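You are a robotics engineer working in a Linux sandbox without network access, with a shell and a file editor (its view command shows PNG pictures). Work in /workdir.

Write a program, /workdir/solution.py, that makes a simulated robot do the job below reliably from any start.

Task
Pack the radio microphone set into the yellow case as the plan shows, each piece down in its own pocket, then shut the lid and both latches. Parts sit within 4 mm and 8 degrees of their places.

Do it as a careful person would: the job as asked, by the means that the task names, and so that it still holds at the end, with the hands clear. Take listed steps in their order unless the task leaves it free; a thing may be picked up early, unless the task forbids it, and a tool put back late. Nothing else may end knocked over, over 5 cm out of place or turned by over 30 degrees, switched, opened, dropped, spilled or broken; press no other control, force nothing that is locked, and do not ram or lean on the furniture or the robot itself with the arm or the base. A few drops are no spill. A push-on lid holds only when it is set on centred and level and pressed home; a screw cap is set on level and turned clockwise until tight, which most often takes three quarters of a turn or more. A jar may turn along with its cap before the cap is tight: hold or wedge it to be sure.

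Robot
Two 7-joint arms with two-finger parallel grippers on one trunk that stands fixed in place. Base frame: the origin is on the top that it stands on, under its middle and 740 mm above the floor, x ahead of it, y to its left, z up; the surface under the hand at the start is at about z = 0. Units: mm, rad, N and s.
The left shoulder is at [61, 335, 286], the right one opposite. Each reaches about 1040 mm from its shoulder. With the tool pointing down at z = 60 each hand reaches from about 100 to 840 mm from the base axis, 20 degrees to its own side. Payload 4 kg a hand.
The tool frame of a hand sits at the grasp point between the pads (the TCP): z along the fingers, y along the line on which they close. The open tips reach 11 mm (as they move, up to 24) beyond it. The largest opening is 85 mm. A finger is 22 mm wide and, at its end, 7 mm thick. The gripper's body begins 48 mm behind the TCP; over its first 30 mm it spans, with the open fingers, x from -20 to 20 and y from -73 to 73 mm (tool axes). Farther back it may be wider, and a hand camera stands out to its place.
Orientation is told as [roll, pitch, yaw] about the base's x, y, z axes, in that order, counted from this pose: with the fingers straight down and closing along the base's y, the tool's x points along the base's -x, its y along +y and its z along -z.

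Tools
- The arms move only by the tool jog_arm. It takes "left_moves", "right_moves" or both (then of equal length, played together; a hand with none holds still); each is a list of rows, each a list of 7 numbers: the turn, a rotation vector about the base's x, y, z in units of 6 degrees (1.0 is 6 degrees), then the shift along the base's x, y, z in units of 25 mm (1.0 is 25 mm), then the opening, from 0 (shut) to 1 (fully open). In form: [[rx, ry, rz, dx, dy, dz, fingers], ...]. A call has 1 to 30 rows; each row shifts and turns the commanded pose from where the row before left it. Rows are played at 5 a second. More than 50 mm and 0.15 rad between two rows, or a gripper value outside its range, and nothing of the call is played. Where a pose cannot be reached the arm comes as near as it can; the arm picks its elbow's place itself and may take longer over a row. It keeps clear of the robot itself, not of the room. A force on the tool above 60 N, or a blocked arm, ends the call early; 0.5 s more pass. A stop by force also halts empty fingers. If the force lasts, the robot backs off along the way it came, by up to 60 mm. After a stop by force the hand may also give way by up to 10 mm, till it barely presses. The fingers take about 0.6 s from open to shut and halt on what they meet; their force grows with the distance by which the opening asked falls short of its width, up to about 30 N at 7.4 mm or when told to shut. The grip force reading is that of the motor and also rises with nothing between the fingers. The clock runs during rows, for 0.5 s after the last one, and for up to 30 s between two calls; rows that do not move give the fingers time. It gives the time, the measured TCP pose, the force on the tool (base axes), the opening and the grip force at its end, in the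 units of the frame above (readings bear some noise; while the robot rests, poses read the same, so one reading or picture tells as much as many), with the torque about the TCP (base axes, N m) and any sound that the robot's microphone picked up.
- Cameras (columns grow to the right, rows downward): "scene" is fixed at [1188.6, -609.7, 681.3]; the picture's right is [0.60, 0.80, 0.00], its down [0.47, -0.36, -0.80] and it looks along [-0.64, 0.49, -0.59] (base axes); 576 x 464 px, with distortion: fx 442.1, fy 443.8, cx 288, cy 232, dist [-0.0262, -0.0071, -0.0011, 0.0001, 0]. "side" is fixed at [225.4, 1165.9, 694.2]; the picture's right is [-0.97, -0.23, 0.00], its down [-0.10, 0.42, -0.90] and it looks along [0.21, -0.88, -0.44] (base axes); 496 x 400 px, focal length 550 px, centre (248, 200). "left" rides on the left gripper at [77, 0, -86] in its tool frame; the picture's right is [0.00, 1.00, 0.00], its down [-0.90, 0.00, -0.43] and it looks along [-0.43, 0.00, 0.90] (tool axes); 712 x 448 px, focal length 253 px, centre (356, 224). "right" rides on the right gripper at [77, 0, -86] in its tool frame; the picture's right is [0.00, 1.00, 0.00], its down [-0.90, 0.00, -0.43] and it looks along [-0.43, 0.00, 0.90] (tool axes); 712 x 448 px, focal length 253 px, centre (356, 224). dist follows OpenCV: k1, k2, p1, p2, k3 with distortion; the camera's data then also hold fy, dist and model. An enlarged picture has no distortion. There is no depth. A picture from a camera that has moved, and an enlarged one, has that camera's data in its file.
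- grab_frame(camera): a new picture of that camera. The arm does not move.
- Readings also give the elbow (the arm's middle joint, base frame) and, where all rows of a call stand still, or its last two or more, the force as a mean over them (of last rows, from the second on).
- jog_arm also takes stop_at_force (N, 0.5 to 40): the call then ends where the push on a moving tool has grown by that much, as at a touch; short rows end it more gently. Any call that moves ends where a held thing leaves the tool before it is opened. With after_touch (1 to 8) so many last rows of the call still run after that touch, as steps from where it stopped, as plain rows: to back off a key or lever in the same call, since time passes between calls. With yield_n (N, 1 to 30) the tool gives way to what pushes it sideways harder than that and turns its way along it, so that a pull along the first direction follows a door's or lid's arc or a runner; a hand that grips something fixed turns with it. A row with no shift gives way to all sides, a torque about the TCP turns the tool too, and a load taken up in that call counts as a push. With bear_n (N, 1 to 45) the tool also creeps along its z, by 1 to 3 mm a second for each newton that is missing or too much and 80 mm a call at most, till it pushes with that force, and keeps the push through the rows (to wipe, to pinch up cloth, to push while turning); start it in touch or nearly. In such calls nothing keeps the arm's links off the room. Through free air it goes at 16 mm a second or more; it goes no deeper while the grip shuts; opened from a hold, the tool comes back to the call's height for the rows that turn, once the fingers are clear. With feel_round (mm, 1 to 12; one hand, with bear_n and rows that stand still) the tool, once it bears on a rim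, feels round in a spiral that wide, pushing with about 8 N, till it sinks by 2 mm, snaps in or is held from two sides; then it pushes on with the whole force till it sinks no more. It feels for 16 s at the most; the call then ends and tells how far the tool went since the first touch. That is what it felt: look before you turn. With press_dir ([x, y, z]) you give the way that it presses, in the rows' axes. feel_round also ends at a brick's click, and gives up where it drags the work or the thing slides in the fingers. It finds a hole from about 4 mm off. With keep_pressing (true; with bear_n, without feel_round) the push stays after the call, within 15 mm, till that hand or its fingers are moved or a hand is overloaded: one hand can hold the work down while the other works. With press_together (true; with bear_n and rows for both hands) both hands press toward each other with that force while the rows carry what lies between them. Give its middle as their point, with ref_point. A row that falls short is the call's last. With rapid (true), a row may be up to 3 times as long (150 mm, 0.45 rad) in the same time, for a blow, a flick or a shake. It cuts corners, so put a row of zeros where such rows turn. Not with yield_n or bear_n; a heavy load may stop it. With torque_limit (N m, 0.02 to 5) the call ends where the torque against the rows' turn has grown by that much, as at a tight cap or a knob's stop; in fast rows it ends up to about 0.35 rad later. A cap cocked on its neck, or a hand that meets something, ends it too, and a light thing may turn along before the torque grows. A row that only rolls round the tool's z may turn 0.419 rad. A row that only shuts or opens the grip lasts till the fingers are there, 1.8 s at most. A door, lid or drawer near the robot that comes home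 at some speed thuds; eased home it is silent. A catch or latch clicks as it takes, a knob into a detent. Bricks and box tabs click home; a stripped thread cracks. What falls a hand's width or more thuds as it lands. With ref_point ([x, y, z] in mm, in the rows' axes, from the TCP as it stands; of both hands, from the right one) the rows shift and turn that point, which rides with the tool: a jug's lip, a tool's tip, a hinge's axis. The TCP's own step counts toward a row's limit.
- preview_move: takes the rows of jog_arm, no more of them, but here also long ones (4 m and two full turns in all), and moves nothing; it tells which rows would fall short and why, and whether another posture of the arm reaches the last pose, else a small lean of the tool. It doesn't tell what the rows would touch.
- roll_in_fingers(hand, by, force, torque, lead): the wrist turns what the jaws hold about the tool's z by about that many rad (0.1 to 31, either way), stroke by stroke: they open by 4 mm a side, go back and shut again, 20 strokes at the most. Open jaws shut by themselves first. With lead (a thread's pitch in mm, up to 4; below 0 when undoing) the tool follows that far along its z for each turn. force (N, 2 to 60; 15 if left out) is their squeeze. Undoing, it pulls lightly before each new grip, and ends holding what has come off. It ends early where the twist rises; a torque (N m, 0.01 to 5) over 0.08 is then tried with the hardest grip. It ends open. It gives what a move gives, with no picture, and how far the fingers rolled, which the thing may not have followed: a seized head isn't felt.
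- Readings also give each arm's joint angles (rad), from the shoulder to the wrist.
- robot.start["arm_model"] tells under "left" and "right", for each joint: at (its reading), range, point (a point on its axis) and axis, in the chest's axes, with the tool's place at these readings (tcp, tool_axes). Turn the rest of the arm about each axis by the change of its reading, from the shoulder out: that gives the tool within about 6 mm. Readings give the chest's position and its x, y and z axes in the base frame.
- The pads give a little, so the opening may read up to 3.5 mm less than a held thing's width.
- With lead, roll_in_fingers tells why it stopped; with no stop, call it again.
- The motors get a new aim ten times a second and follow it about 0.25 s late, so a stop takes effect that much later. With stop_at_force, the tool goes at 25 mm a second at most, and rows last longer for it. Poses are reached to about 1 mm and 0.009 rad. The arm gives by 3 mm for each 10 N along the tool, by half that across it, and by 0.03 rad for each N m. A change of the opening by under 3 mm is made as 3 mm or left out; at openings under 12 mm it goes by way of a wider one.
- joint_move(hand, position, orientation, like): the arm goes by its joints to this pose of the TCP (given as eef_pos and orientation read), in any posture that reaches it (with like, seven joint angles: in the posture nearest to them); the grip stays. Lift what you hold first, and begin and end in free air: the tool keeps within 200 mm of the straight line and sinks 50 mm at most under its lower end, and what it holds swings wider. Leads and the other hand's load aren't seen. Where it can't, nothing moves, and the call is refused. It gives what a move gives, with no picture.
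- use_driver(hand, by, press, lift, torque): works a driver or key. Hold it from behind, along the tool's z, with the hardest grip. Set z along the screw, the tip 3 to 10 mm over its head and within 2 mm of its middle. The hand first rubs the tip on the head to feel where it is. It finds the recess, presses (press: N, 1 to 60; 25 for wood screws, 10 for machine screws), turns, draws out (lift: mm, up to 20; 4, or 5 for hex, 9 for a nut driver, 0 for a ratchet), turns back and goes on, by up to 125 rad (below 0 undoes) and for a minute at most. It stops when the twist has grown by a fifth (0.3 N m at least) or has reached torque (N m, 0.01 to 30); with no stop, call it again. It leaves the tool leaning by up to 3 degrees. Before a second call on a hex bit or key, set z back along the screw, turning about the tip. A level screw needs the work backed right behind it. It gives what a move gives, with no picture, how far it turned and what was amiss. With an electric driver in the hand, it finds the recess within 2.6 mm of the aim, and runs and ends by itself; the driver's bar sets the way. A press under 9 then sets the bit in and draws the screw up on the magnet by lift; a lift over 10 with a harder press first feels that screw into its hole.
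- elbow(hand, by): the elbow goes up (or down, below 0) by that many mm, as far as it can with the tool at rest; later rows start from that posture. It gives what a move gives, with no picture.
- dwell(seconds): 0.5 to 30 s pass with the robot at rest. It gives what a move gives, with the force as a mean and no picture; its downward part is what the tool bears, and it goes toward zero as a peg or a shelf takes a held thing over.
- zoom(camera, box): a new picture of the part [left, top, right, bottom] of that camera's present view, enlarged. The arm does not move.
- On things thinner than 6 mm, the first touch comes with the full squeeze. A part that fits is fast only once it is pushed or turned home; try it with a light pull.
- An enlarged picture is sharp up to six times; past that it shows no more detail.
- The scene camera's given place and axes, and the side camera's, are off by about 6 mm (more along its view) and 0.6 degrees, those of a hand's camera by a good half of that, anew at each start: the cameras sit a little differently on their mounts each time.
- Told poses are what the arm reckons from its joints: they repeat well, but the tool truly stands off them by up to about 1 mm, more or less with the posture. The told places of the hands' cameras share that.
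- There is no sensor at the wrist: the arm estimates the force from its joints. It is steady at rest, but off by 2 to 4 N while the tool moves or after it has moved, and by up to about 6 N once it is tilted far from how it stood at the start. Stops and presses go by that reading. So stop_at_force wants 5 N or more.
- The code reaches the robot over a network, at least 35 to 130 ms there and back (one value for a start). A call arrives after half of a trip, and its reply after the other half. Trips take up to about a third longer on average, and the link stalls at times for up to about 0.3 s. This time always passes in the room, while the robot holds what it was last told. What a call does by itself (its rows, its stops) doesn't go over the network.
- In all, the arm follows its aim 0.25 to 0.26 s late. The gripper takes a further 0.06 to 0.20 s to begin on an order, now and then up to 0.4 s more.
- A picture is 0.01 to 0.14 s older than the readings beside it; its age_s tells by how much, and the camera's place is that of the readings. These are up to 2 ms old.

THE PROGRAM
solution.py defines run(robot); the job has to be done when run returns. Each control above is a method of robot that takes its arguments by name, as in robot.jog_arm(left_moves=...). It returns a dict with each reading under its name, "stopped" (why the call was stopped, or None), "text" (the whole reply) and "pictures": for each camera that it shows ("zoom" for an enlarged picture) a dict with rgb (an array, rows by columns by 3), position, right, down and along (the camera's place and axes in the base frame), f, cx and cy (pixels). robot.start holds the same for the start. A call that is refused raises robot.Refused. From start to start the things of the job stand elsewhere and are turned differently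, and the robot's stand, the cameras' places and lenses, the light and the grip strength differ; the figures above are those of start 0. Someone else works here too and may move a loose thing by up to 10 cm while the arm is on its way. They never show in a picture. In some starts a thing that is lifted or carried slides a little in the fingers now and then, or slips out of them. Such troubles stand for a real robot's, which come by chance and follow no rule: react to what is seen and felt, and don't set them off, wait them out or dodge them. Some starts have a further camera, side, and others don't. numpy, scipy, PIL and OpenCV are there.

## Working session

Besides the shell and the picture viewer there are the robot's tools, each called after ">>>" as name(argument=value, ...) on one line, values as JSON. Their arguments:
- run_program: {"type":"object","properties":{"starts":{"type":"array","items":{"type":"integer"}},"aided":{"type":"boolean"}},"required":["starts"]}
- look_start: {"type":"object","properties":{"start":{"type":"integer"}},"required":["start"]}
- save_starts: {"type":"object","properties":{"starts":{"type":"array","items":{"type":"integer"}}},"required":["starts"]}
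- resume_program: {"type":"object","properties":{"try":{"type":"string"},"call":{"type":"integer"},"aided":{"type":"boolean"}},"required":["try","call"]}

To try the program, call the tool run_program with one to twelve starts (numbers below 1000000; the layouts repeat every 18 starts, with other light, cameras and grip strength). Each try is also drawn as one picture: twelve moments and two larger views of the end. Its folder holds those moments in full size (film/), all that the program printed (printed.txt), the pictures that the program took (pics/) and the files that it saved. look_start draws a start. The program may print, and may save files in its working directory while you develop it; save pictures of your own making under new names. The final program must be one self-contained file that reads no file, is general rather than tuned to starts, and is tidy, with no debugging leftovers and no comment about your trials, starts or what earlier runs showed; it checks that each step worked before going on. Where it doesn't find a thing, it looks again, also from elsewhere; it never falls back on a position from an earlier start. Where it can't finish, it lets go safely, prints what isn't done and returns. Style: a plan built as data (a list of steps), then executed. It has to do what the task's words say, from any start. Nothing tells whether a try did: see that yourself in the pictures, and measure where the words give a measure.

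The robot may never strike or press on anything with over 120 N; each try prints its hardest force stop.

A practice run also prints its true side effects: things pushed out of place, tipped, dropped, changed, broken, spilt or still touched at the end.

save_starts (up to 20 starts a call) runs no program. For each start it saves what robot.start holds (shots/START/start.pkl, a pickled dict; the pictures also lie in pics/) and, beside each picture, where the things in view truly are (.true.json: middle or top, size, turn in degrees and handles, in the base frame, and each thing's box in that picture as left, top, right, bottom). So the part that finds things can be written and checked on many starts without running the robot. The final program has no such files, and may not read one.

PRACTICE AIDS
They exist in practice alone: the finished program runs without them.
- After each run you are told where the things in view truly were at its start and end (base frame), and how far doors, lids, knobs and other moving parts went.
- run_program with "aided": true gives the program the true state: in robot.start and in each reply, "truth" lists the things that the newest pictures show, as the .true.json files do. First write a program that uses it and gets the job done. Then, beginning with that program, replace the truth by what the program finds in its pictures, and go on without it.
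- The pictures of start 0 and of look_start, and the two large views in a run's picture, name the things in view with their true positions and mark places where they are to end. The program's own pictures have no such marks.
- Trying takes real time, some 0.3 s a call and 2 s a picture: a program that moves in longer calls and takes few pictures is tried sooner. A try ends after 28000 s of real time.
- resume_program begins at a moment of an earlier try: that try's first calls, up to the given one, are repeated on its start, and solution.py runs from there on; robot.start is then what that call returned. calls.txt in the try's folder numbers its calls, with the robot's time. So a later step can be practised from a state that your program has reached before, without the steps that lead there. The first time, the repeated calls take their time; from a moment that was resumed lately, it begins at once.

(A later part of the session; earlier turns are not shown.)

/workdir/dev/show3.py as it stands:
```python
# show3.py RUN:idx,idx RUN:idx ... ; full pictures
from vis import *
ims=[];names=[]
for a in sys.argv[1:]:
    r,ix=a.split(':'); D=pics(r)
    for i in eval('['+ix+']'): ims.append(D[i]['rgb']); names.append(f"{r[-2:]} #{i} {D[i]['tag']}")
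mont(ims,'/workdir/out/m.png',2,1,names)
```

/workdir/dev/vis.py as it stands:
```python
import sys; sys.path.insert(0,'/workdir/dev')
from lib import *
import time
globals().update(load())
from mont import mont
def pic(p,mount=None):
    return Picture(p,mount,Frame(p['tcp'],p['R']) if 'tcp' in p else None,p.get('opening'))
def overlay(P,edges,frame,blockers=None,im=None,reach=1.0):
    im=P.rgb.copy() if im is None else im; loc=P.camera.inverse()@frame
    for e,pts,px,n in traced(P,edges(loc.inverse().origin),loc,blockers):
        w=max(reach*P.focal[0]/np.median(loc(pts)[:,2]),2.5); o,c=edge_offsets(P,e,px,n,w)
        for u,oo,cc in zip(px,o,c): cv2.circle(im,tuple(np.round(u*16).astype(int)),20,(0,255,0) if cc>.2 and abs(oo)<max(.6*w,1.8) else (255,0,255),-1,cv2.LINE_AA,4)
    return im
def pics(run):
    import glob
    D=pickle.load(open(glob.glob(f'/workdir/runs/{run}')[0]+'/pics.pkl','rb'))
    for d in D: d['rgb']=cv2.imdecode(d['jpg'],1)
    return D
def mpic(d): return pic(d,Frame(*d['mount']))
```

>>> run_program(starts=[38,40,42,45,47,48,50,52,53,36,39,49], aided=true)

```text
start 38: the program ran to its end; ended at 813 s after 560 calls; force stops 0; side effects: none; picture: runs/022_start38/film.png
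truly, at the start (base frame, mm): yellow case middle [426.0, -107.0, 31.0], turned 134.0 degrees; radio receiver middle [579.0, -425.0, 32.0], turned 70.0 degrees; mains adapter middle [246.0, 64.0, 28.0], turned -48.0 degrees; lapel tin middle [-3.0, 176.0, 26.0], turned 136.0 degrees; red belt pack middle [93.0, 108.0, 33.0], turned 156.0 degrees; blue belt pack middle [643.0, -301.0, 33.0], turned 134.0 degrees; spare cell middle [515.0, -378.0, 29.0], turned 59.0 degrees; spare cell middle [316.0, 128.0, 29.0], turned -124.0 degrees; windshield middle [656.0, -221.0, 30.0], turned 107.0 degrees; windshield middle [150.0, 212.0, 30.0], turned 81.0 degrees; red vocal microphone middle [742.0, -204.0, 19.0], turned -47.0 degrees; blue vocal microphone middle [314.0, 251.0, 19.0], turned 132.0 degrees; yellow case lid middle [295.0, -235.0, 183.0], turned to 100.0 degrees (shut 0.0, open 100.0); packing plan middle [423.0, -542.0, 133.0], turned 135.0 degrees; yellow case right latch middle [477.0, 82.0, 23.0], turned to 70.0 degrees (shut 0.0, open 70.0); yellow case left latch middle [617.0, -61.0, 23.0], turned to 70.0 degrees (shut 0.0, open 70.0)
truly, at the end (base frame, mm): yellow case middle [426.0, -107.0, 31.0], turned 134.0 degrees; radio receiver middle [424.0, -214.0, 58.0], turned 134.0 degrees; mains adapter middle [339.0, -128.0, 54.0], turned 134.0 degrees; lapel tin middle [288.0, -74.0, 52.0], turned 135.0 degrees; red belt pack middle [488.0, -202.0, 59.0], turned 134.0 degrees; blue belt pack middle [434.0, -146.0, 59.0], turned 134.0 degrees; spare cell middle [380.0, -92.0, 55.0], turned 134.0 degrees; spare cell middle [335.0, -46.0, 55.0], turned 135.0 degrees; windshield middle [567.0, -133.0, 56.0], turned -123.0 degrees; windshield middle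 [364.0, -2.0, 56.0], turned -141.0 degrees; red vocal microphone middle [476.0, -116.0, 54.0], turned -46.0 degrees; blue vocal microphone middle [457.0, -20.0, 54.0], turned 134.0 degrees; packing plan middle [423.0, -542.0, 133.0], turned 135.0 degrees
truly, parts that move: yellow case lid turns from 0 (shut) to 100 (open) degrees: 100 at the start, -0 to 100 on the way, -0 at the end; yellow case right latch turns from 0 (shut) to 70 (open) degrees: 70 at the start, 0 to 70 on the way, 0 at the end; yellow case left latch turns from 0 (shut) to 70 (open) degrees: 70 at the start, -0 to 70 on the way, 0 at the end
The set is packed, and the lid and both latches are shut.

start 40: the program ran to its end; ended at 944 s after 586 calls; force stops 0; side effects: none; picture: runs/022_start40/film.png
truly, at the start (base frame, mm): yellow case middle [391.0, -94.0, 31.0], turned 134.0 degrees; radio receiver middle [643.0, -338.0, 32.0], turned 126.0 degrees; mains adapter middle [-40.0, 157.0, 28.0], turned -146.0 degrees; lapel tin middle [146.0, -9.0, 26.0], turned 7.0 degrees; red belt pack middle [234.0, 83.0, 33.0], turned 49.0 degrees; blue belt pack middle [736.0, -270.0, 33.0], turned 108.0 degrees; spare cell middle [636.0, -83.0, 29.0], turned -63.0 degrees; spare cell middle [100.0, 135.0, 29.0], turned 142.0 degrees; windshield middle [503.0, -358.0, 30.0], turned 1.0 degrees; windshield middle [176.0, 164.0, 30.0], turned -52.0 degrees; red vocal microphone middle [761.0, -183.0, 19.0], turned -45.0 degrees; blue vocal microphone middle [323.0, 233.0, 19.0], turned 132.0 degrees; yellow case lid middle [260.0, -221.0, 183.0], turned to 100.0 degrees (shut 0.0, open 100.0); yellow case right latch middle [442.0, 96.0, 23.0], turned to 70.0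 degrees (shut 0.0, open 70.0); yellow case left latch middle [582.0, -47.0, 23.0], turned to 70.0 degrees (shut 0.0, open 70.0); packing plan middle [442.0, -584.0, 133.0], turned 137.0 degrees
truly, at the end (base frame, mm): yellow case middle [391.0, -93.0, 31.0], turned 134.0 degrees; radio receiver middle [389.0, -199.0, 58.0], turned 135.0 degrees; mains adapter middle [305.0, -114.0, 54.0], turned 134.0 degrees; lapel tin middle [252.0, -61.0, 52.0], turned 135.0 degrees; red belt pack middle [452.0, -188.0, 59.0], turned 134.0 degrees; blue belt pack middle [399.0, -133.0, 59.0], turned 135.0 degrees; spare cell middle [347.0, -80.0, 55.0], turned 134.0 degrees; spare cell middle [299.0, -31.0, 55.0], turned 134.0 degrees; windshield middle [533.0, -119.0, 56.0], turned 135.0 degrees; windshield middle [330.0, 12.0, 56.0], turned -178.0 degrees; red vocal microphone middle [441.0, -101.0, 54.0], turned -46.0 degrees; blue vocal microphone middle [422.0, -6.0, 54.0], turned 134.0 degrees; packing plan middle [442.0, -584.0, 133.0], turned 137.0 degrees
truly, parts that move: yellow case lid turns from 0 (shut) to 100 (open) degrees: 100 at the start, -0 to 100 on the way, -0 at the end; yellow case right latch turns from 0 (shut) to 70 (open) degrees: 70 at the start, 0 to 70 on the way, 0 at the end; yellow case left latch turns from 0 (shut) to 70 (open) degrees: 70 at the start, 0 to 70 on the way, 0 at the end
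The set is packed, and the lid and both latches are shut.

start 42: the program ran to its end; ended at 1035 s after 643 calls; force stops 0; side effects: none; picture: runs/022_start42/film.png
truly, at the start (base frame, mm): yellow case middle [403.0, -83.0, 31.0], turned 134.0 degrees; radio receiver middle [543.0, -378.0, 32.0], turned -63.0 degrees; mains adapter middle [161.0, 3.0, 28.0], turned 37.0 degrees; lapel tin middle [169.0, 146.0, 26.0], turned -73.0 degrees; red belt pack middle [97.0, -38.0, 33.0], turned 120.0 degrees; blue belt pack middle [656.0, -349.0, 33.0], turned -147.0 degrees; spare cell middle [719.0, -383.0, 29.0], turned -169.0 degrees; spare cell middle [256.0, 186.0, 29.0], turned -60.0 degrees; windshield middle [679.0, -438.0, 30.0], turned -70.0 degrees; windshield middle [267.0, 84.0, 30.0], turned 32.0 degrees; red vocal microphone middle [713.0, -180.0, 19.0], turned -60.0 degrees; blue vocal microphone middle [291.0, 249.0, 19.0], turned 139.0 degrees; yellow case lid middle [271.0, -209.0, 183.0], turned to 100.0 degrees (shut 0.0, open 100.0); yellow case right latch middle [456.0, 107.0, 23.0], turned to 70.0 degrees (shut 0.0, open 70.0); packing plan middle [492.0, -564.0, 133.0], turned 132.0 degrees; yellow case left latch middle [594.0, -38.0, 23.0], turned to 70.0 degrees (shut 0.0, open 70.0)
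truly, at the end (base frame, mm): yellow case middle [403.0, -83.0, 31.0], turned 134.0 degrees; radio receiver middle [400.0, -189.0, 58.0], turned 134.0 degrees; mains adapter middle [317.0, -101.0, 54.0], turned 134.0 degrees; lapel tin middle [265.0, -48.0, 52.0], turned 134.0 degrees; red belt pack middle [464.0, -179.0, 59.0], turned 134.0 degrees; blue belt pack middle [410.0, -123.0, 59.0], turned 134.0 degrees; spare cell middle [358.0, -68.0, 55.0], turned 133.0 degrees; spare cell middle [313.0, -21.0, 55.0], turned 134.0 degrees; windshield middle [545.0, -109.0, 56.0], turned 63.0 degrees; windshield middle [342.0, 23.0, 56.0], turned -106.0 degrees; red vocal microphone middle [454.0, -92.0, 54.0], turned -46.0 degrees; blue vocal microphone middle [435.0, 5.0, 54.0], turned 134.0 degrees; packing plan middle [492.0, -564.0, 133.0], turned 132.0 degrees
truly, parts that move: yellow case lid turns from 0 (shut) to 100 (open) degrees: 100 at the start, -0 to 100 on the way, -0 at the end; yellow case right latch turns from 0 (shut) to 70 (open) degrees: 70 at the start, -0 to 70 on the way, 0 at the end; yellow case left latch turns from 0 (shut) to 70 (open) degrees: 70 at the start, -0 to 70 on the way, 0 at the end
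park a hand: the left hand has no clear way
park a hand: the left hand has no clear way
The set is packed, and the lid and both latches are shut.

start 45: the program ran to its end; ended at 964 s after 646 calls; force stops 0; side effects: none; picture: runs/022_start45/film.png
truly, at the start (base frame, mm): yellow case middle [425.0, -91.0, 31.0], turned 138.0 degrees; radio receiver middle [472.0, -393.0, 32.0], turned 136.0 degrees; mains adapter middle [152.0, -43.0, 28.0], turned 53.0 degrees; lapel tin middle [241.0, 160.0, 26.0], turned -44.0 degrees; red belt pack middle [179.0, 299.0, 33.0], turned -177.0 degrees; blue belt pack middle [583.0, -382.0, 33.0], turned -74.0 degrees; spare cell middle [665.0, -320.0, 29.0], turned 59.0 degrees; spare cell middle [147.0, 58.0, 29.0], turned -55.0 degrees; windshield middle [647.0, -251.0, 30.0], turned 45.0 degrees; windshield middle [248.0, 37.0, 30.0], turned 79.0 degrees; red vocal microphone middle [784.0, -235.0, 19.0], turned -46.0 degrees; blue vocal microphone middle [317.0, 229.0, 19.0], turned 139.0 degrees; yellow case lid middle [302.0, -226.0, 183.0], turned to 100.0 degrees (shut 0.0, open 100.0); yellow case right latch middle [465.0, 101.0, 23.0], turned to 70.0 degrees (shut 0.0, open 70.0); yellow case left latch middle [613.0, -33.0, 23.0], turned to 70.0 degrees (shut 0.0, open 70.0); packing plan middle [430.0, -621.0, 133.0], turned 135.0 degrees
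truly, at the end (base frame, mm): yellow case middle [425.0, -91.0, 31.0], turned 138.0 degrees; radio receiver middle [428.0, -197.0, 58.0], turned 138.0 degrees; mains adapter middle [340.0, -115.0, 54.0], turned 138.0 degrees; lapel tin middle [285.0, -66.0, 52.0], turned 138.0 degrees; red belt pack middle [493.0, -182.0, 59.0], turned 138.0 degrees; blue belt pack middle [436.0, -129.0, 59.0], turned 138.0 degrees; spare cell middle [380.0, -79.0, 55.0], turned 138.0 degrees; spare cell middle [330.0, -34.0, 55.0], turned 138.0 degrees; windshield middle [569.0, -107.0, 56.0], turned -179.0 degrees; windshield middle [358.0, 10.0, 56.0], turned -53.0 degrees; red vocal microphone middle [476.0, -96.0, 54.0], turned -43.0 degrees; blue vocal microphone middle [451.0, -1.0, 54.0], turned 138.0 degrees; packing plan middle [430.0, -621.0, 133.0], turned 135.0 degrees
truly, parts that move: yellow case lid turns from 0 (shut) to 100 (open) degrees: 100 at the start, -0 to 100 on the way, -0 at the end; yellow case right latch turns from 0 (shut) to 70 (open) degrees: 70 at the start, -0 to 70 on the way, 33.6 at the end; yellow case left latch turns from 0 (shut) to 70 (open) degrees: 70 at the start, -0 to 70 on the way, 0 at the end
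press the right latch home: the latch did not click
The set is packed, and the lid and both latches are shut.

start 47: the program ran to its end; ended at 155 s after 81 calls; force stops 0; side effects: none; picture: runs/022_start47/film.png
truly, at the start (base frame, mm): yellow case middle [431.0, -134.0, 31.0], turned 135.0 degrees; radio receiver middle [599.0, -331.0, 32.0], turned -99.0 degrees; mains adapter middle [168.0, 62.0, 28.0], turned 127.0 degrees; lapel tin middle [125.0, 151.0, 26.0], turned -115.0 degrees; blue belt pack middle [618.0, -483.0, 33.0], turned 70.0 degrees; spare cell middle [679.0, -436.0, 29.0], turned 34.0 degrees; spare cell middle [207.0, 287.0, 29.0], turned 147.0 degrees; windshield middle [775.0, -424.0, 30.0], turned -27.0 degrees; windshield middle [520.0, 15.0, 30.0], turned 119.0 degrees; red vocal microphone middle [783.0, -233.0, 19.0], turned -47.0 degrees; blue vocal microphone middle [296.0, 173.0, 19.0], turned 140.0 degrees; yellow case lid middle [302.0, -263.0, 183.0], turned to 100.0 degrees (shut 0.0, open 100.0); yellow case right latch middle [480.0, 56.0, 23.0], turned to 70.0 degrees (shut 0.0, open 70.0); yellow case left latch middle [622.0, -85.0, 23.0], turned to 70.0 degrees (shut 0.0, open 70.0); packing plan middle [445.0, -575.0, 133.0], turned 137.0 degrees
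truly, at the end (base frame, mm): yellow case middle [431.0, -134.0, 31.0], turned 135.0 degrees; radio receiver middle [599.0, -331.0, 32.0], turned -99.0 degrees; mains adapter middle [168.0, 62.0, 28.0], turned 127.0 degrees; lapel tin middle [125.0, 151.0, 26.0], turned -115.0 degrees; red belt pack middle [109.0, -187.0, 33.0], turned 122.0 degrees; blue belt pack middle [618.0, -483.0, 33.0], turned 70.0 degrees; spare cell middle [679.0, -436.0, 29.0], turned 34.0 degrees; spare cell middle [207.0, 287.0, 29.0], turned 147.0 degrees; windshield middle [775.0, -424.0, 30.0], turned -27.0 degrees; windshield middle [520.0, 15.0, 30.0], turned 119.0 degrees; red vocal microphone middle [783.0, -233.0, 19.0], turned -47.0 degrees; blue vocal microphone middle [296.0, 173.0, 19.0], turned 140.0 degrees; packing plan middle [445.0, -575.0, 133.0], turned 137.0 degrees; yellow case lid middle [302.0, -263.0, 183.0], turned to 100.0 degrees (shut 0.0, open 100.0)
truly, parts that move: yellow case lid turns from 0 (shut) to 100 (open) degrees: 100 at the start, 100 to 100 on the way, 100 at the end; yellow case right latch turns from 0 (shut) to 70 (open) degrees: 70 at the start, 70 to 70 on the way, 70 at the end; yellow case left latch turns from 0 (shut) to 70 (open) degrees: 70 at the start, 70 to 70 on the way, 70 at the end
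read the plan: the plan is not in sight
read the plan: the plan is not in sight
read the plan: the plan is not in sight
read the plan: the plan is not in sight
Not done: read the plan, find the pieces, fill the rear microphone pocket if that is easy, fill the front microphone pocket if that is easy, fill the right windshield pocket if that is easy, fill the left windshield pocket if that is easy, fill the adapter pocket if that is easy, fill the tin pocket if that is easy, fill the receiver pocket if that is easy, fill the outer cell pocket if that is easy, fill the inner cell pocket if that is easy, fill the outer belt pack pocket if that is easy, fill the inner belt pack pocket if that is easy, fill the rear microphone pocket, fill the front microphone pocket, fill the right windshield pocket, fill the left windshield pocket, fill the adapter pocket, fill the tin pocket, fill the receiver pocket, fill the outer cell pocket, fill the inner cell pocket, fill the outer belt pack pocket, fill the inner belt pack pocket, check the pockets, shut the lid, raise the left latch, raise the right latch, press the left latch home, press the right latch home, take the hands clear

start 48: the program ran to its end; ended at 1987 s after 1101 calls; force stops 0; side effects: none; picture: runs/022_start48/film.png
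truly, at the start (base frame, mm): yellow case middle [444.0, -121.0, 31.0], turned 134.0 degrees; radio receiver middle [582.0, -346.0, 32.0], turned 36.0 degrees; mains adapter middle [159.0, -90.0, 28.0], turned 75.0 degrees; lapel tin middle [209.0, 186.0, 26.0], turned 121.0 degrees; red belt pack middle [200.0, 10.0, 33.0], turned -88.0 degrees; blue belt pack middle [661.0, -402.0, 33.0], turned -59.0 degrees; spare cell middle [779.0, -394.0, 29.0], turned -69.0 degrees; spare cell middle [448.0, 118.0, 29.0], turned 107.0 degrees; windshield middle [642.0, -217.0, 30.0], turned 26.0 degrees; windshield middle [246.0, 77.0, 30.0], turned 12.0 degrees; red vocal microphone middle [794.0, -238.0, 19.0], turned -52.0 degrees; blue vocal microphone middle [324.0, 232.0, 19.0], turned 129.0 degrees; yellow case lid middle [313.0, -248.0, 183.0], turned to 100.0 degrees (shut 0.0, open 100.0); yellow case right latch middle [495.0, 69.0, 23.0], turned to 70.0 degrees (shut 0.0, open 70.0); yellow case left latch middle [634.0, -74.0, 23.0], turned to 70.0 degrees (shut 0.0, open 70.0); packing plan middle [513.0, -610.0, 133.0], turned 125.0 degrees
truly, at the end (base frame, mm): yellow case middle [444.0, -121.0, 31.0], turned 134.0 degrees; radio receiver middle [442.0, -227.0, 58.0], turned 134.0 degrees; mains adapter middle [357.0, -140.0, 54.0], turned 135.0 degrees; lapel tin middle [306.0, -87.0, 52.0], turned 134.0 degrees; red belt pack middle [508.0, -216.0, 59.0], turned 134.0 degrees; blue belt pack middle [452.0, -160.0, 59.0], turned 135.0 degrees; spare cell middle [398.0, -105.0, 55.0], turned 135.0 degrees; spare cell middle [352.0, -59.0, 55.0], turned 135.0 degrees; windshield middle [586.0, -146.0, 56.0], turned -107.0 degrees; windshield middle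 [383.0, -16.0, 56.0], turned 55.0 degrees; red vocal microphone middle [494.0, -128.0, 54.0], turned -46.0 degrees; blue vocal microphone middle [475.0, -33.0, 54.0], turned 134.0 degrees; packing plan middle [513.0, -610.0, 133.0], turned 125.0 degrees
truly, parts that move: yellow case lid turns from 0 (shut) to 100 (open) degrees: 100 at the start, -0 to 100 on the way, -0 at the end; yellow case right latch turns from 0 (shut) to 70 (open) degrees: 70 at the start, -0 to 70 on the way, 0 at the end; yellow case left latch turns from 0 (shut) to 70 (open) degrees: 70 at the start, 0 to 70 on the way, 0 at the end
fill the right windshield pocket if that is easy: the left hand was stopped (stopped in row 6 (left hand): the held thing left the tool; the commanded pose is now the measured one)
free the left hand: the windshield has slipped out of the fingers
fill the right windshield pocket if that is easy: the left hand was stopped (stopped in row 3 (left hand): the held thing left the tool; the commanded pose is now the measured one)
free the left hand: the windshield has slipped out of the fingers
fill the right windshield pocket if that is easy: the left hand was stopped (stopped in row 1 (left hand): the held thing left the tool; the commanded pose is now the measured one)
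free the left hand: the windshield has slipped out of the fingers
The set is packed, and the lid and both latches are shut.

start 50: the program ran to its end; ended at 1019 s after 657 calls; force stops 0; side effects: none; picture: runs/022_start50/film.png
truly, at the start (base frame, mm): yellow case middle [444.0, -124.0, 31.0], turned 139.0 degrees; radio receiver middle [830.0, -438.0, 32.0], turned 60.0 degrees; mains adapter middle [221.0, 27.0, 28.0], turned 20.0 degrees; lapel tin middle [113.0, 93.0, 26.0], turned 152.0 degrees; red belt pack middle [319.0, 94.0, 33.0], turned -100.0 degrees; blue belt pack middle [613.0, -306.0, 33.0], turned 37.0 degrees; spare cell middle [555.0, -453.0, 29.0], turned 74.0 degrees; spare cell middle [175.0, -190.0, 29.0], turned -24.0 degrees; windshield middle [785.0, -367.0, 30.0], turned 106.0 degrees; windshield middle [211.0, 133.0, 30.0], turned 179.0 degrees; red vocal microphone middle [785.0, -241.0, 19.0], turned -46.0 degrees; blue vocal microphone middle [340.0, 225.0, 19.0], turned 132.0 degrees; yellow case lid middle [326.0, -263.0, 183.0], turned to 100.0 degrees (shut 0.0, open 100.0); packing plan middle [458.0, -648.0, 133.0], turned 134.0 degrees; yellow case right latch middle [478.0, 70.0, 23.0], turned to 70.0 degrees (shut 0.0, open 70.0); yellow case left latch middle [630.0, -60.0, 23.0], turned to 70.0 degrees (shut 0.0, open 70.0)
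truly, at the end (base frame, mm): yellow case middle [445.0, -124.0, 31.0], turned 139.0 degrees; radio receiver middle [452.0, -229.0, 58.0], turned 139.0 degrees; mains adapter middle [359.0, -151.0, 54.0], turned 139.0 degrees; lapel tin middle [303.0, -103.0, 52.0], turned 138.0 degrees; red belt pack middle [514.0, -213.0, 59.0], turned 140.0 degrees; blue belt pack middle [456.0, -163.0, 59.0], turned 140.0 degrees; spare cell middle [348.0, -71.0, 55.0], turned 140.0 degrees; spare cell middle [399.0, -113.0, 55.0], turned 140.0 degrees; windshield middle [589.0, -137.0, 56.0], turned 167.0 degrees; windshield middle [374.0, -26.0, 56.0], turned 130.0 degrees; red vocal microphone middle [495.0, -127.0, 54.0], turned -40.0 degrees; blue vocal microphone middle [468.0, -34.0, 54.0], turned 139.0 degrees; packing plan middle [458.0, -648.0, 133.0], turned 134.0 degrees
truly, parts that move: yellow case lid turns from 0 (shut) to 100 (open) degrees: 100 at the start, -0 to 100 on the way, -0 at the end; yellow case right latch turns from 0 (shut) to 70 (open) degrees: 70 at the start, 0 to 70 on the way, 0 at the end; yellow case left latch turns from 0 (shut) to 70 (open) degrees: 70 at the start, 0 to 70 on the way, 0 at the end
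The set is packed, and the lid and both latches are shut.

start 52: the program ran to its end; ended at 724 s after 464 calls; force stops 0; side effects: none; picture: runs/022_start52/film.png
truly, at the start (base frame, mm): yellow case middle [427.0, -138.0, 31.0], turned 137.0 degrees; radio receiver middle [565.0, -380.0, 32.0], turned 156.0 degrees; mains adapter middle [143.0, 74.0, 28.0], turned -126.0 degrees; lapel tin middle [55.0, 217.0, 26.0], turned -110.0 degrees; red belt pack middle [215.0, 168.0, 33.0], turned 72.0 degrees; blue belt pack middle [684.0, -520.0, 33.0], turned -104.0 degrees; spare cell middle [698.0, -359.0, 29.0], turned -156.0 degrees; spare cell middle [428.0, 159.0, 29.0], turned 36.0 degrees; windshield middle [551.0, 20.0, 30.0], turned 148.0 degrees; windshield middle [147.0, -112.0, 30.0], turned -106.0 degrees; red vocal microphone middle [791.0, -272.0, 19.0], turned -42.0 degrees; blue vocal microphone middle [297.0, 249.0, 19.0], turned 140.0 degrees; packing plan middle [424.0, -553.0, 133.0], turned 124.0 degrees; yellow case lid middle [302.0, -271.0, 183.0], turned to 100.0 degrees (shut 0.0, open 100.0); yellow case right latch middle [470.0, 54.0, 23.0], turned to 70.0 degrees (shut 0.0, open 70.0); yellow case left latch middle [616.0, -83.0, 23.0], turned to 70.0 degrees (shut 0.0, open 70.0)
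truly, at the end (base frame, mm): yellow case middle [427.0, -138.0, 31.0], turned 137.0 degrees; radio receiver middle [430.0, -245.0, 58.0], turned 137.0 degrees; mains adapter middle [341.0, -161.0, 54.0], turned 136.0 degrees; lapel tin middle [287.0, -111.0, 52.0], turned 137.0 degrees; red belt pack middle [495.0, -231.0, 59.0], turned 136.0 degrees; blue belt pack middle [435.0, -177.0, 59.0], turned 137.0 degrees; spare cell middle [380.0, -124.0, 55.0], turned 137.0 degrees; spare cell middle [333.0, -81.0, 55.0], turned 136.0 degrees; windshield middle [361.0, -35.0, 56.0], turned 17.0 degrees; windshield middle [137.0, -165.0, 20.0], turned 20.0 degrees; red vocal microphone middle [477.0, -144.0, 54.0], turned -43.0 degrees; blue vocal microphone middle [455.0, -49.0, 54.0], turned 137.0 degrees; packing plan middle [424.0, -553.0, 133.0], turned 124.0 degrees; yellow case lid middle [302.0, -271.0, 183.0], turned to 100.0 degrees (shut 0.0, open 100.0)
truly, parts that move: yellow case lid turns from 0 (shut) to 100 (open) degrees: 100 at the start, 100 to 100 on the way, 100 at the end; yellow case right latch turns from 0 (shut) to 70 (open) degrees: 70 at the start, 70 to 70 on the way, 70 at the end; yellow case left latch turns from 0 (shut) to 70 (open) degrees: 70 at the start, 70 to 70 on the way, 70 at the end
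fill the left windshield pocket if that is easy: the left hand was stopped (stopped in row 6 (left hand): the held thing left the tool; the commanded pose is now the measured one)
free the left hand: the windshield has slipped out of the fingers
fill the left windshield pocket: no hand has room to move the windshield
fill the left windshield pocket: no hand has room to move the windshield
fill the left windshield pocket: no hand has room to move the windshield
fill the left windshield pocket: no hand has room to move the windshield
fill the left windshield pocket: no hand has room to move the windshield
fill the left windshield pocket: no hand has room to move the windshield
Not done: fill the left windshield pocket, fill the adapter pocket, fill the tin pocket, fill the receiver pocket, fill the outer cell pocket, fill the inner cell pocket, fill the outer belt pack pocket, fill the inner belt pack pocket, check the pockets, shut the lid, raise the left latch, raise the right latch, press the left latch home, press the right latch home, take the hands clear

start 53: the program ran to its end; ended at 939 s after 580 calls; force stops 0; side effects: none; picture: runs/022_start53/film.png
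truly, at the start (base frame, mm): yellow case middle [431.0, -134.0, 31.0], turned 135.0 degrees; radio receiver middle [694.0, -344.0, 32.0], turned -115.0 degrees; mains adapter middle [273.0, 103.0, 28.0], turned 76.0 degrees; lapel tin middle [148.0, 156.0, 26.0], turned -30.0 degrees; red belt pack middle [431.0, 120.0, 33.0], turned 29.0 degrees; blue belt pack middle [725.0, -500.0, 33.0], turned -23.0 degrees; spare cell middle [619.0, -497.0, 29.0], turned -1.0 degrees; spare cell middle [211.0, 301.0, 29.0], turned -23.0 degrees; windshield middle [444.0, -395.0, 30.0], turned -19.0 degrees; windshield middle [189.0, 51.0, 30.0], turned 10.0 degrees; red vocal microphone middle [780.0, -223.0, 19.0], turned -41.0 degrees; blue vocal microphone middle [323.0, 211.0, 19.0], turned 135.0 degrees; packing plan middle [493.0, -661.0, 133.0], turned 135.0 degrees; yellow case right latch middle [480.0, 56.0, 23.0], turned to 70.0 degrees (shut 0.0, open 70.0); yellow case left latch middle [622.0, -85.0, 23.0], turned to 70.0 degrees (shut 0.0, open 70.0); yellow case lid middle [302.0, -263.0, 183.0], turned to 100.0 degrees (shut 0.0, open 100.0)
truly, at the end (base frame, mm): yellow case middle [431.0, -134.0, 31.0], turned 135.0 degrees; radio receiver middle [431.0, -240.0, 58.0], turned 135.0 degrees; mains adapter middle [345.0, -154.0, 54.0], turned 135.0 degrees; lapel tin middle [293.0, -103.0, 52.0], turned 137.0 degrees; red belt pack middle [494.0, -228.0, 59.0], turned 135.0 degrees; blue belt pack middle [439.0, -173.0, 59.0], turned 135.0 degrees; spare cell middle [386.0, -120.0, 55.0], turned 134.0 degrees; spare cell middle [340.0, -73.0, 55.0], turned 135.0 degrees; windshield middle [573.0, -158.0, 56.0], turned -66.0 degrees; windshield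 middle [369.0, -30.0, 56.0], turned -121.0 degrees; red vocal microphone middle [481.0, -142.0, 54.0], turned -45.0 degrees; blue vocal microphone middle [462.0, -47.0, 54.0], turned 135.0 degrees; packing plan middle [493.0, -661.0, 133.0], turned 135.0 degrees
truly, parts that move: yellow case right latch turns from 0 (shut) to 70 (open) degrees: 70 at the start, -0 to 70 on the way, 0 at the end; yellow case left latch turns from 0 (shut) to 70 (open) degrees: 70 at the start, 0 to 70 on the way, 0 at the end; yellow case lid turns from 0 (shut) to 100 (open) degrees: 100 at the start, -0 to 100 on the way, -0 at the end
The set is packed, and the lid and both latches are shut.

start 36: the program ran to its end; ended at 1479 s after 865 calls; force stops 0; side effects: none; picture: runs/022_start36/film.png
truly, at the start (base frame, mm): yellow case middle [400.0, -103.0, 31.0], turned 127.0 degrees; radio receiver middle [580.0, -452.0, 32.0], turned 132.0 degrees; mains adapter middle [127.0, 70.0, 28.0], turned 66.0 degrees; lapel tin middle [161.0, -148.0, 26.0], turned 93.0 degrees; red belt pack middle [420.0, 153.0, 33.0], turned 131.0 degrees; blue belt pack middle [654.0, -235.0, 33.0], turned 28.0 degrees; spare cell middle [858.0, -301.0, 29.0], turned 42.0 degrees; spare cell middle [286.0, 151.0, 29.0], turned 6.0 degrees; windshield middle [531.0, -335.0, 30.0], turned -28.0 degrees; windshield middle [234.0, 108.0, 30.0], turned 117.0 degrees; red vocal microphone middle [748.0, -190.0, 19.0], turned -42.0 degrees; blue vocal microphone middle [309.0, 256.0, 19.0], turned 135.0 degrees; yellow case lid middle [254.0, -213.0, 183.0], turned to 100.0 degrees (shut 0.0, open 100.0); yellow case right latch middle [476.0, 78.0, 23.0], turned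 to 70.0 degrees (shut 0.0, open 70.0); yellow case left latch middle [595.0, -82.0, 23.0], turned to 70.0 degrees (shut 0.0, open 70.0); packing plan middle [452.0, -555.0, 133.0], turned 135.0 degrees
truly, at the end (base frame, mm): yellow case middle [400.0, -103.0, 31.0], turned 127.0 degrees; radio receiver middle [383.0, -209.0, 58.0], turned 127.0 degrees; mains adapter middle [312.0, -112.0, 54.0], turned 127.0 degrees; lapel tin middle [269.0, -52.0, 52.0], turned 127.0 degrees; red belt pack middle [448.0, -206.0, 59.0], turned 127.0 degrees; blue belt pack middle [401.0, -143.0, 59.0], turned 127.0 degrees; spare cell middle [356.0, -82.0, 55.0], turned 127.0 degrees; spare cell middle [318.0, -28.0, 55.0], turned 127.0 degrees; windshield middle [538.0, -147.0, 56.0], turned 107.0 degrees; windshield middle [352.0, 8.0, 56.0], turned 66.0 degrees; red vocal microphone middle [448.0, -118.0, 54.0], turned -53.0 degrees; blue vocal microphone middle [443.0, -20.0, 54.0], turned 126.0 degrees; packing plan middle [452.0, -555.0, 133.0], turned 135.0 degrees
truly, parts that move: yellow case lid turns from 0 (shut) to 100 (open) degrees: 100 at the start, -0 to 100 on the way, -0 at the end; yellow case right latch turns from 0 (shut) to 70 (open) degrees: 70 at the start, -0 to 70 on the way, 0 at the end; yellow case left latch turns from 0 (shut) to 70 (open) degrees: 70 at the start, 0 to 70 on the way, 0 at the end
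fill the tin pocket: the lapel tin does not sit in the tin pocket
fill the tin pocket: the lapel tin does not sit in the tin pocket
fill the tin pocket: not where it was: lapel tin
The set is packed, and the lid and both latches are shut.

start 39: the program ran to its end; ended at 1606 s after 906 calls; force stops 0; side effects: none; picture: runs/022_start39/film.png
truly, at the start (base frame, mm): yellow case middle [396.0, -99.0, 31.0], turned 135.0 degrees; radio receiver middle [759.0, -381.0, 32.0], turned -180.0 degrees; mains adapter middle [136.0, -113.0, 28.0], turned 99.0 degrees; lapel tin middle [249.0, 125.0, 26.0], turned 95.0 degrees; red belt pack middle [187.0, 76.0, 33.0], turned -73.0 degrees; blue belt pack middle [585.0, -221.0, 33.0], turned 81.0 degrees; spare cell middle [525.0, -293.0, 29.0], turned 94.0 degrees; spare cell middle [152.0, 263.0, 29.0], turned -71.0 degrees; windshield middle [686.0, -263.0, 30.0], turned 28.0 degrees; windshield middle [127.0, 127.0, 30.0], turned 5.0 degrees; red vocal microphone middle [760.0, -207.0, 19.0], turned -44.0 degrees; blue vocal microphone middle [318.0, 241.0, 19.0], turned 129.0 degrees; yellow case lid middle [267.0, -228.0, 183.0], turned to 100.0 degrees (shut 0.0, open 100.0); yellow case right latch middle [445.0, 91.0, 23.0], turned to 70.0 degrees (shut 0.0, open 70.0); packing plan middle [442.0, -516.0, 133.0], turned 134.0 degrees; yellow case left latch middle [586.0, -50.0, 23.0], turned to 70.0 degrees (shut 0.0, open 70.0)
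truly, at the end (base frame, mm): yellow case middle [396.0, -99.0, 31.0], turned 135.0 degrees; radio receiver middle [394.0, -206.0, 58.0], turned 135.0 degrees; mains adapter middle [310.0, -120.0, 54.0], turned 135.0 degrees; lapel tin middle [258.0, -68.0, 52.0], turned 135.0 degrees; red belt pack middle [459.0, -193.0, 59.0], turned 135.0 degrees; blue belt pack middle [405.0, -138.0, 59.0], turned 135.0 degrees; spare cell middle [303.0, -38.0, 55.0], turned 135.0 degrees; spare cell middle [351.0, -86.0, 55.0], turned 135.0 degrees; windshield middle [539.0, -124.0, 56.0], turned 48.0 degrees; windshield middle [334.0, 6.0, 56.0], turned -123.0 degrees; red vocal microphone middle [445.0, -107.0, 54.0], turned -45.0 degrees; blue vocal microphone middle [425.0, -12.0, 54.0], turned 135.0 degrees; packing plan middle [442.0, -516.0, 133.0], turned 134.0 degrees
truly, parts that move: yellow case lid turns from 0 (shut) to 100 (open) degrees: 100 at the start, -0 to 100 on the way, -0 at the end; yellow case right latch turns from 0 (shut) to 70 (open) degrees: 70 at the start, -0 to 70 on the way, 0 at the end; yellow case left latch turns from 0 (shut) to 70 (open) degrees: 70 at the start, -0 to 70 on the way, 0 at the end
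fill the front microphone pocket if that is easy: the left hand was stopped (stopped in row 6 (left hand): the held thing left the tool; the commanded pose is now the measured one)
free the left hand: the blue microphone has slipped out of the fingers
fill the left windshield pocket if that is easy: the right hand was stopped (stopped in row 1 (right hand): the held thing left the tool; the commanded pose is now the measured one)
free the right hand: the windshield has slipped out of the fingers
The set is packed, and the lid and both latches are shut.

start 49: the program ran to its end; ended at 904 s after 601 calls; force stops 0; side effects: none; picture: runs/022_start49/film.png
truly, at the start (base frame, mm): yellow case middle [415.0, -100.0, 31.0], turned 135.0 degrees; radio receiver middle [637.0, -330.0, 32.0], turned -131.0 degrees; mains adapter middle [143.0, 279.0, 28.0], turned -116.0 degrees; lapel tin middle [141.0, 48.0, 26.0], turned -72.0 degrees; red belt pack middle [233.0, 50.0, 33.0], turned -44.0 degrees; blue belt pack middle [753.0, -410.0, 33.0], turned -170.0 degrees; spare cell middle [496.0, -314.0, 29.0], turned 161.0 degrees; spare cell middle [189.0, -41.0, 29.0], turned -131.0 degrees; windshield middle [559.0, 3.0, 30.0], turned -12.0 degrees; windshield middle [82.0, 129.0, 30.0], turned -133.0 degrees; red vocal microphone middle [741.0, -209.0, 19.0], turned -61.0 degrees; blue vocal microphone middle [281.0, 182.0, 19.0], turned 124.0 degrees; yellow case lid middle [285.0, -228.0, 183.0], turned to 100.0 degrees (shut 0.0, open 100.0); yellow case right latch middle [465.0, 90.0, 23.0], turned to 70.0 degrees (shut 0.0, open 70.0); packing plan middle [418.0, -498.0, 133.0], turned 127.0 degrees; yellow case left latch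 middle [606.0, -52.0, 23.0], turned to 70.0 degrees (shut 0.0, open 70.0)
truly, at the end (base frame, mm): yellow case middle [415.0, -100.0, 31.0], turned 135.0 degrees; radio receiver middle [413.0, -205.0, 58.0], turned 135.0 degrees; mains adapter middle [329.0, -119.0, 54.0], turned 135.0 degrees; lapel tin middle [277.0, -70.0, 52.0], turned 135.0 degrees; red belt pack middle [478.0, -194.0, 59.0], turned 135.0 degrees; blue belt pack middle [424.0, -139.0, 59.0], turned 135.0 degrees; spare cell middle [370.0, -85.0, 55.0], turned 134.0 degrees; spare cell middle [322.0, -39.0, 55.0], turned 135.0 degrees; windshield middle [353.0, 4.0, 56.0], turned 127.0 degrees; windshield middle [557.0, -124.0, 56.0], turned 93.0 degrees; red vocal microphone middle [465.0, -108.0, 54.0], turned -45.0 degrees; blue vocal microphone middle [446.0, -12.0, 54.0], turned 135.0 degrees; packing plan middle [418.0, -498.0, 133.0], turned 127.0 degrees
truly, parts that move: yellow case lid turns from 0 (shut) to 100 (open) degrees: 100 at the start, -0 to 100 on the way, -0 at the end; yellow case right latch turns from 0 (shut) to 70 (open) degrees: 70 at the start, 0 to 70 on the way, 0 at the end; yellow case left latch turns from 0 (shut) to 70 (open) degrees: 70 at the start, 0 to 70 on the way, 0 at the end
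The set is packed, and the lid and both latches are shut.
```

```bash
cd /workdir; tail -42 runs/022_start45/log.txt | cut -c1-200; tail -50 runs/022_start45/moves.txt | cut -c1-170
```

```text
[465 703s] sits   #69 True red belt pack 0.90 shown 0.72 [ 0.7  0.3 -1. ] seat-err [2.9 1.1 0. ] -0.3 tilt 0 
[465 703s] sits   #69 True blue microphone 0.90 shown 0.95 [1.1 1.3 0.2] seat-err [ 3.   1.8 -0.5] -0.3 tilt 15 
[465 703s] sits   #69 True spare cell 0.81 shown 0.70 [ 0.3  0.4 -1.7] seat-err [2.8 1.5 0. ] -0.3 tilt 0 
[465 703s] sits   #69 True windshield 0.80 shown 0.61 [ 0.4 -0.  -0.2] seat-err [2.6 2.8 0. ] -79.3 tilt 0 
[465 703s] sits   #69 True lapel tin 0.76 shown 0.75 [ 0.4  0.7 -2.1] seat-err [2.6 1.6 0. ] -0.3 tilt 0 
[465 703s] sits   #69 True mains adapter 0.89 shown 1.00 [ 0.3 -0.5  1.2] seat-err [ 2.5  0.7 -0. ] -0.3 tilt 0 
[465 703s] sits   #69 True receiver 0.71 shown 0.81 [1.9 0.5 0.5] seat-err [4.2 1.1 0. ] -0.3 tilt 0 
[465 703s] sits   #69 True red microphone 0.84 shown 0.99 [ 0.  -0.3 -0.3] seat-err [ 2.4  1.6 -0.5] 0.7 tilt 15 
[465 703s] sits   #69 True blue belt pack 0.91 shown 0.75 [-0.  -0.4 -0.8] seat-err [2.1 1.7 0. ] -0.3 tilt 0 
[465 703s] sits   #69 True spare cell 0.86 shown 0.77 [-0.3 -0.2 -0.5] seat-err [ 1.8  1.9 -0. ] -0.3 tilt 0 
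[465 703s] sits   #69 True windshield 0.76 shown 0.61 [ 0.4 -0.3  0.5] seat-err [2.8 0.6 0. ] -43.3 tilt 0 
[465 703s] check_pockets  
[471 716s] feel   short 0.4 [-0.1  0.  -0.4] F [0.2 1.8 1.3] 
[473 718s] fingers   64 -> 69.9 24.7 
[476 728s] feel   short 9.3 [-4.1 -4.9  6.7] F [-4.9  0.2 -0.3] 
[480 733s] swing_lid  
[483 736s] visit right [ 526. -106.  314.] [ 10. 244.] share 0.80 
[484 736s] see_shut_case 0.69 case [432.1 -85.1] 137.74 err [7.1 5.9] -0.3 
[491 745s] feel   short 1.1 [0.7 0.7 0. ] F [0.4 2.2 1.2] 
[493 747s] fingers   30 -> 35.5 24.2 
[498 755s] raise_latch  
[505 764s] feel   short 0.1 [-0.   0.1  0. ] F [-0.8 -0.5  1.8] 
[507 766s] fingers   30 -> 35.5 22.7 
[512 774s] raise_latch  
[527 803s] feel   short 8.4 [-0.  -0.2  8.4] F [-1.7  2.4  2.3] 
[528 804s] bear   BEAR [ 456.8 -161.8  132.7] F [-9.6 -2.6 35.6]  
[541 817s]   HEARD click
[544 820s]   STOP jog_arm stopped in row 3 (right hand): the held thing left the tool; the commanded pose is now the measured one
[552 833s] press_latch  
[566 856s] feel   short 8.3 [-1.   0.   8.3] F [-1.4  0.3  3.2] 
[567 858s] bear   BEAR [352.6 -66.5 132.8] F [-9.2 -3.8 33.9]  
[587 878s]   STOP jog_arm stopped in row 3 (right hand): the held thing left the tool; the commanded pose is now the measured one
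[599 898s] visit right [349. -68. 374.] [ 8. 74.] share 0.86 
[600 898s] see_shut_case 1.00 case [426.9 -89.5] 137.73 err [1.9 1.5] -0.3 
[600 898s] press_latch SETBACK the latch did not click
[604 909s] recover  
[615 926s] feel   short 8.3 [0.1 0.1 8.3] F [-1.3  1.9  1.5] 
[616 928s] bear   BEAR [348.  -71.5 132.7] F [-7.  -4.  36.3]  
[632 943s]   HEARD click
[635 947s]   STOP jog_arm stopped in row 2 (right hand): the held thing left the tool; the commanded pose is now the measured one
[643 958s] press_latch  
[646 964s] END cpu 38 pics 72
572 863.4 jog_arm left 2 pos [477.2 112.9  96.6] err [7.2 8.  8.9] open 0.0 F [8.1, 14.8, 16.1] {} None ['press_latch']
573 864.4 jog_arm left 2 pos [475.8 111.   98.4] err [ 7.8  8.4 10.7] open 0.0 F [6.9, 16.2, 18.9] {} None ['press_latch']
574 865.3 jog_arm left 2 pos [474.1 109.5 100.3] err [ 8.1  9.1 12.6] open 0.0 F [8.1, 16.5, 21.7] {} None ['press_latch']
575 866.3 jog_arm left 2 pos [472.4 107.6 101.8] err [ 8.4  9.4 14.1] open 0.0 F [6.5, 18.8, 25.2] {} None ['press_latch']
576 867.2 jog_arm left 2 pos [470.6 105.4 104. ] err [ 8.6  9.4 16.3] open 0.0 F [5.5, 18.4, 28.0] {} None ['press_latch']
577 868.1 jog_arm left 2 pos [468.3 102.9 105.5] err [ 8.4  9.1 17.8] open 0.0 F [4.5, 18.8, 32.6] {} None ['press_latch']
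578 869.1 jog_arm left 2 pos [467.2 101.  106.4] err [ 9.3  9.5 18.7] open 0.0 F [5.7, 20.5, 32.1] {} None ['press_latch']
579 870.0 jog_arm left 2 pos [466.3  98.9 106.5] err [10.4  9.6 18.8] open 0.0 F [7.7, 20.1, 32.9] {} None ['press_latch']
580 871.0 jog_arm left 2 pos [465.1  95.6 107.1] err [11.2  8.5 19.4] open 0.0 F [8.9, 19.3, 32.3] {} None ['press_latch']
581 871.9 jog_arm left 2 pos [463.8  93.  107.1] err [11.9  8.1 19.4] open 0.0 F [10.0, 17.3, 31.9] {} None ['press_latch']
582 872.8 jog_arm left 2 pos [462.2  90.8 107. ] err [12.4  8.1 19.3] open 0.0 F [10.7, 17.3, 31.7] {} None ['press_latch']
583 873.8 jog_arm left 2 pos [461.7  90.1 107.4] err [13.9  9.7 19.7] open 0.0 F [13.5, 19.5, 31.6] {} None ['press_latch']
584 874.7 jog_arm left 2 pos [461.4  89.7 107.5] err [15.6 11.5 19.8] open 0.0 F [16.3, 22.9, 31.5] {} None ['press_latch']
585 876.1 jog_arm left 4 pos [490.1 127.6  87.5] err [-0.1  0.5 -0.2] open 0.0 F [-1.3, -0.3, 0.4] {} None ['press_latch']
587 878.0 jog_arm right 3 pos [353.7 -68.7 147. ] err [  0.5   0.  -25.3] open 42.5 F [-0.5, 2.4, 1.5] {} stopped in row 3 (right hand): the held thing left the tool; the
589 880.0 jog_arm right 2 pos [353.3 -67.4 172.4] err [-0.2  0.3 -0.2] open 42.5 F [-1.3, 3.5, 0.1] {} None ['press_latch']
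591 882.6 jog_arm left 5 pos [489.8 127.7 160. ] err [-0.   1.1  0.3] open 0.0 F [-0.6, -0.2, -1.6] {} None ['press_latch']
594 888.0 jog_arm left 19 pos [259.6 599.7 386.7] err [-0.4  0.9  0.3] open 0.0 F [-1.1, -0.5, 0.5] {} None ['press_latch']
597 895.7 jog_arm right 30 pos [349.4 -68.1 369.7] err [-0.2 -0.6  0.1] open 85.1 F [0.4, 2.5, 0.2] {} None ['visit']
598 896.8 jog_arm right 3 pos [349.5 -67.7 374.4] err [ 0.  -0.2  0.1] open 85.1 F [-0.9, 2.2, 0.6] {} None ['visit']
602 902.2 jog_arm right 18 pos [ 259.8 -600.   385.3] err [-0.3 -0.2 -0.3] open 85.1 F [-0.4, 2.2, 0.5] {} None ['recover']
604 908.7 joint_move right 0 pos [ 260.3 -599.8  385.5] err [ 0.2  0.  -0.1] open 85.1 F [-1.9, 1.8, -1.5] {} None ['recover']
607 913.8 jog_arm right 22 pos [348.2 -72.1 173. ] err [ 0.  -0.1  0.6] open 42.5 F [-0.9, 0.5, -1.1] {} None ['press_latch']
609 916.0 jog_arm right 3 pos [347.8 -71.7 144. ] err [-0.5 -0.   0.2] open 42.5 F [-0.9, 2.2, -0.2] {} None ['press_latch']
611 921.4 jog_arm left 19 pos [484.8 122.6 159.9] err [0.1 0.5 0.2] open 0.0 F [-2.4, 0.0, 0.4] {} None ['press_latch']
613 923.9 jog_arm left 5 pos [484.5 122.6  87.5] err [-0.2  0.3 -0.3] open 0.0 F [-1.8, 1.0, 0.3] {} None ['press_latch']
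615 926.4 jog_arm right 4 pos [348.3 -71.9 132.7] err [-0.1  0.1  8.9] open 42.5 F [-1.3, 1.9, 1.5] {'stop_at_force': 8.0} stopped in row 4 (right hand): the force on the
616 927.9 jog_arm right 5 pos [348.  -71.5 132.7] err [-0.3  0.4  0. ] open 41.1 F [-7.0, -4.0, 36.3] {'bear_n': 35.0, 'press_dir': [0, 0, -1], 'keep_pressing': True} Non
617 929.2 jog_arm left 4 pos [475.8 113.9  92.3] err [2.9 4.7 4.5] open 0.0 F [4.2, 6.8, 7.1] {} None ['press_latch']
618 930.2 jog_arm left 2 pos [475.2 112.9  93.2] err [4.3 5.9 5.4] open 0.0 F [4.5, 10.4, 10.9] {} None ['press_latch']
619 931.1 jog_arm left 2 pos [474.  111.5  94.9] err [5.1 6.8 7.1] open 0.0 F [4.8, 12.3, 13.1] {} None ['press_latch']
620 932.1 jog_arm left 2 pos [472.7 110.3  96.7] err [5.9 7.8 8.9] open 0.0 F [5.4, 14.2, 15.4] {} None ['press_latch']
621 933.0 jog_arm left 2 pos [471.4 108.9  97.6] err [6.6 8.6 9.8] open 0.0 F [5.2, 14.8, 18.0] {} None ['press_latch']
622 933.9 jog_arm left 2 pos [469.7 107.   99.5] err [ 6.9  8.9 11.7] open 0.0 F [5.1, 15.7, 21.4] {} None ['press_latch']
623 934.9 jog_arm left 2 pos [468.  104.9 101.3] err [ 7.2  9.  13.5] open 0.0 F [4.7, 17.6, 24.1] {} None ['press_latch']
624 935.8 jog_arm left 2 pos [466.  102.9 102.6] err [ 7.2  9.3 14.8] open 0.0 F [4.3, 18.1, 28.5] {} None ['press_latch']
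625 936.9 jog_arm left 2 pos [462.9  99.6 104.7] err [ 6.1  8.2 16.9] open 0.0 F [0.7, 18.9, 33.2] {} None ['press_latch']
626 937.8 jog_arm left 2 pos [460.4  96.7 106.5] err [ 5.7  7.5 18.7] open 0.0 F [-2.1, 18.5, 35.9] {} None ['press_latch']
627 938.7 jog_arm left 2 pos [459.6  95.8 106.8] err [ 6.9  8.8 19. ] open 0.0 F [0.7, 20.8, 37.1] {} None ['press_latch']
628 939.7 jog_arm left 2 pos [459.1  94.6 107. ] err [ 8.4  9.8 19.2] open 0.0 F [3.0, 22.4, 36.6] {} None ['press_latch']
629 940.6 jog_arm left 2 pos [458.8  93.5 107.2] err [10.1 11.  19.4] open 0.0 F [5.1, 23.1, 36.1] {} None ['press_latch']
630 941.6 jog_arm left 2 pos [458.4  93.2 107.3] err [11.7 12.9 19.5] open 0.0 F [7.9, 25.6, 35.8] {} None ['press_latch']
631 942.5 jog_arm left 2 pos [458.   92.8 107.5] err [13.4 14.7 19.7] open 0.0 F [10.8, 28.4, 35.6] {} None ['press_latch']
632 943.4 jog_arm left 2 pos [456.5  91.  108. ] err [13.9 15.1 20.2] open 0.0 F [10.8, 27.8, 37.5] {} None ['press_latch']
633 944.8 jog_arm left 4 pos [484.8 122.9  88. ] err [-0.2  0.4  0.2] open 0.0 F [-2.4, -1.1, 0.6] {} None ['press_latch']
635 946.7 jog_arm right 3 pos [347.5 -72.7 143.1] err [ -1.   -0.3 -29.3] open 41.4 F [-2.6, 0.3, -0.9] {} stopped in row 2 (right hand): the held thing left the tool; th
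637 948.7 jog_arm right 2 pos [348.1 -71.8 172.8] err [0.  0.3 0.5] open 41.4 F [-1.5, -0.1, -0.3] {} None ['press_latch']
639 951.2 jog_arm left 5 pos [484.4 122.5 160. ] err [-0.4  0.2  0.4] open 0.0 F [0.2, 0.3, -0.8] {} None ['press_latch']
642 956.7 jog_arm left 19 pos [260.5 600.4 386.4] err [0.2 0.7 0.5] open 0.0 F [-0.3, 0.2, -1.2] {} None ['press_latch']
645 962.7 jog_arm right 22 pos [ 260.2 -600.1  386.3] err [0.1 0.2 0.5] open 41.4 F [1.1, 0.3, -0.9] {} None []
```

```bash
cd /workdir && cut -c1-220 runs/022_start47/log.txt | head -30; cd dev; python show3.py 022_start47:0,1,9,10
```

```text
[5 12s] swing_out  
[10 24s] swing_out  
[10 24s] raise_hands [[-0.8, 0.0, 0.1, 1.6, -0.0, 1.5, 0.0], [-1.1, 0.1, -0.1, 1.5, 0.0, 1.5, -0.0]] 
[15 31s] visit right [ 354. -192.  385.] [ 14. 204.] share 0.97 
[16 31s] see_case   #2 True 0.67/599 case [ 428.9 -134.6] 134.95 err [-2.1 -0.6] -0.0 
[16 31s] hunt_case  
[16 31s] find_case case [ 428.9 -134.6] 134.95 err [-2.1 -0.6] -0.0 cpu 1.7
[20 41s] visit right [445. -86. 262.] [-4. 42.] share 0.68 
[25 54s] visit right [ 461. -149.  173.] [ 18. 290.] share 0.88 
[30 63s] visit right [ 416. -140.  179.] [ 15. 147.] share 0.93 
[39 81s] visit left [370. -75. 257.] [  -9. -282.] share 0.59 
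[44 92s] visit left [ 445. -148.  171.] [ 13. -90.] share 0.97 
[48 97s] visit left [ 359. -135.  152.] [   5. -174.] share 0.91 
[49 97s] calibrate support 0.83 3477 
[49 97s] calibrate_cameras case [ 431.2 -133.7] 135.01 err [0.2 0.3] 0.0[([-0.2, -1.7, 4.0], [-0.04, 0.09, 0.09]), ([0.4, -0.7, 0.5], [0.13, -0.12, -0.09])] 
[56 115s] visit right [ 396. -729.  342.] [ 10. 265.] share 0.96 
[57 115s] read_plan SETBACK the plan is not in sight
[60 123s] recover  
[63 126s] visit right [ 367. -737.  363.] [  5. 101.] share 0.88 
[64 126s] read_plan SETBACK the plan is not in sight
[67 129s] recover  
[70 136s] visit right [ 486. -835.  324.] [-23.  -6.] share 0.95 
[71 136s] read_plan SETBACK the plan is not in sight
[74 144s] recover  
[77 149s] visit right [ 377. -696.  384.] [-22.  53.] share 0.95 
[78 149s] read_plan SETBACK the plan is not in sight
[81 154s] recover  
[81 154s] END cpu 4 pics 13
```

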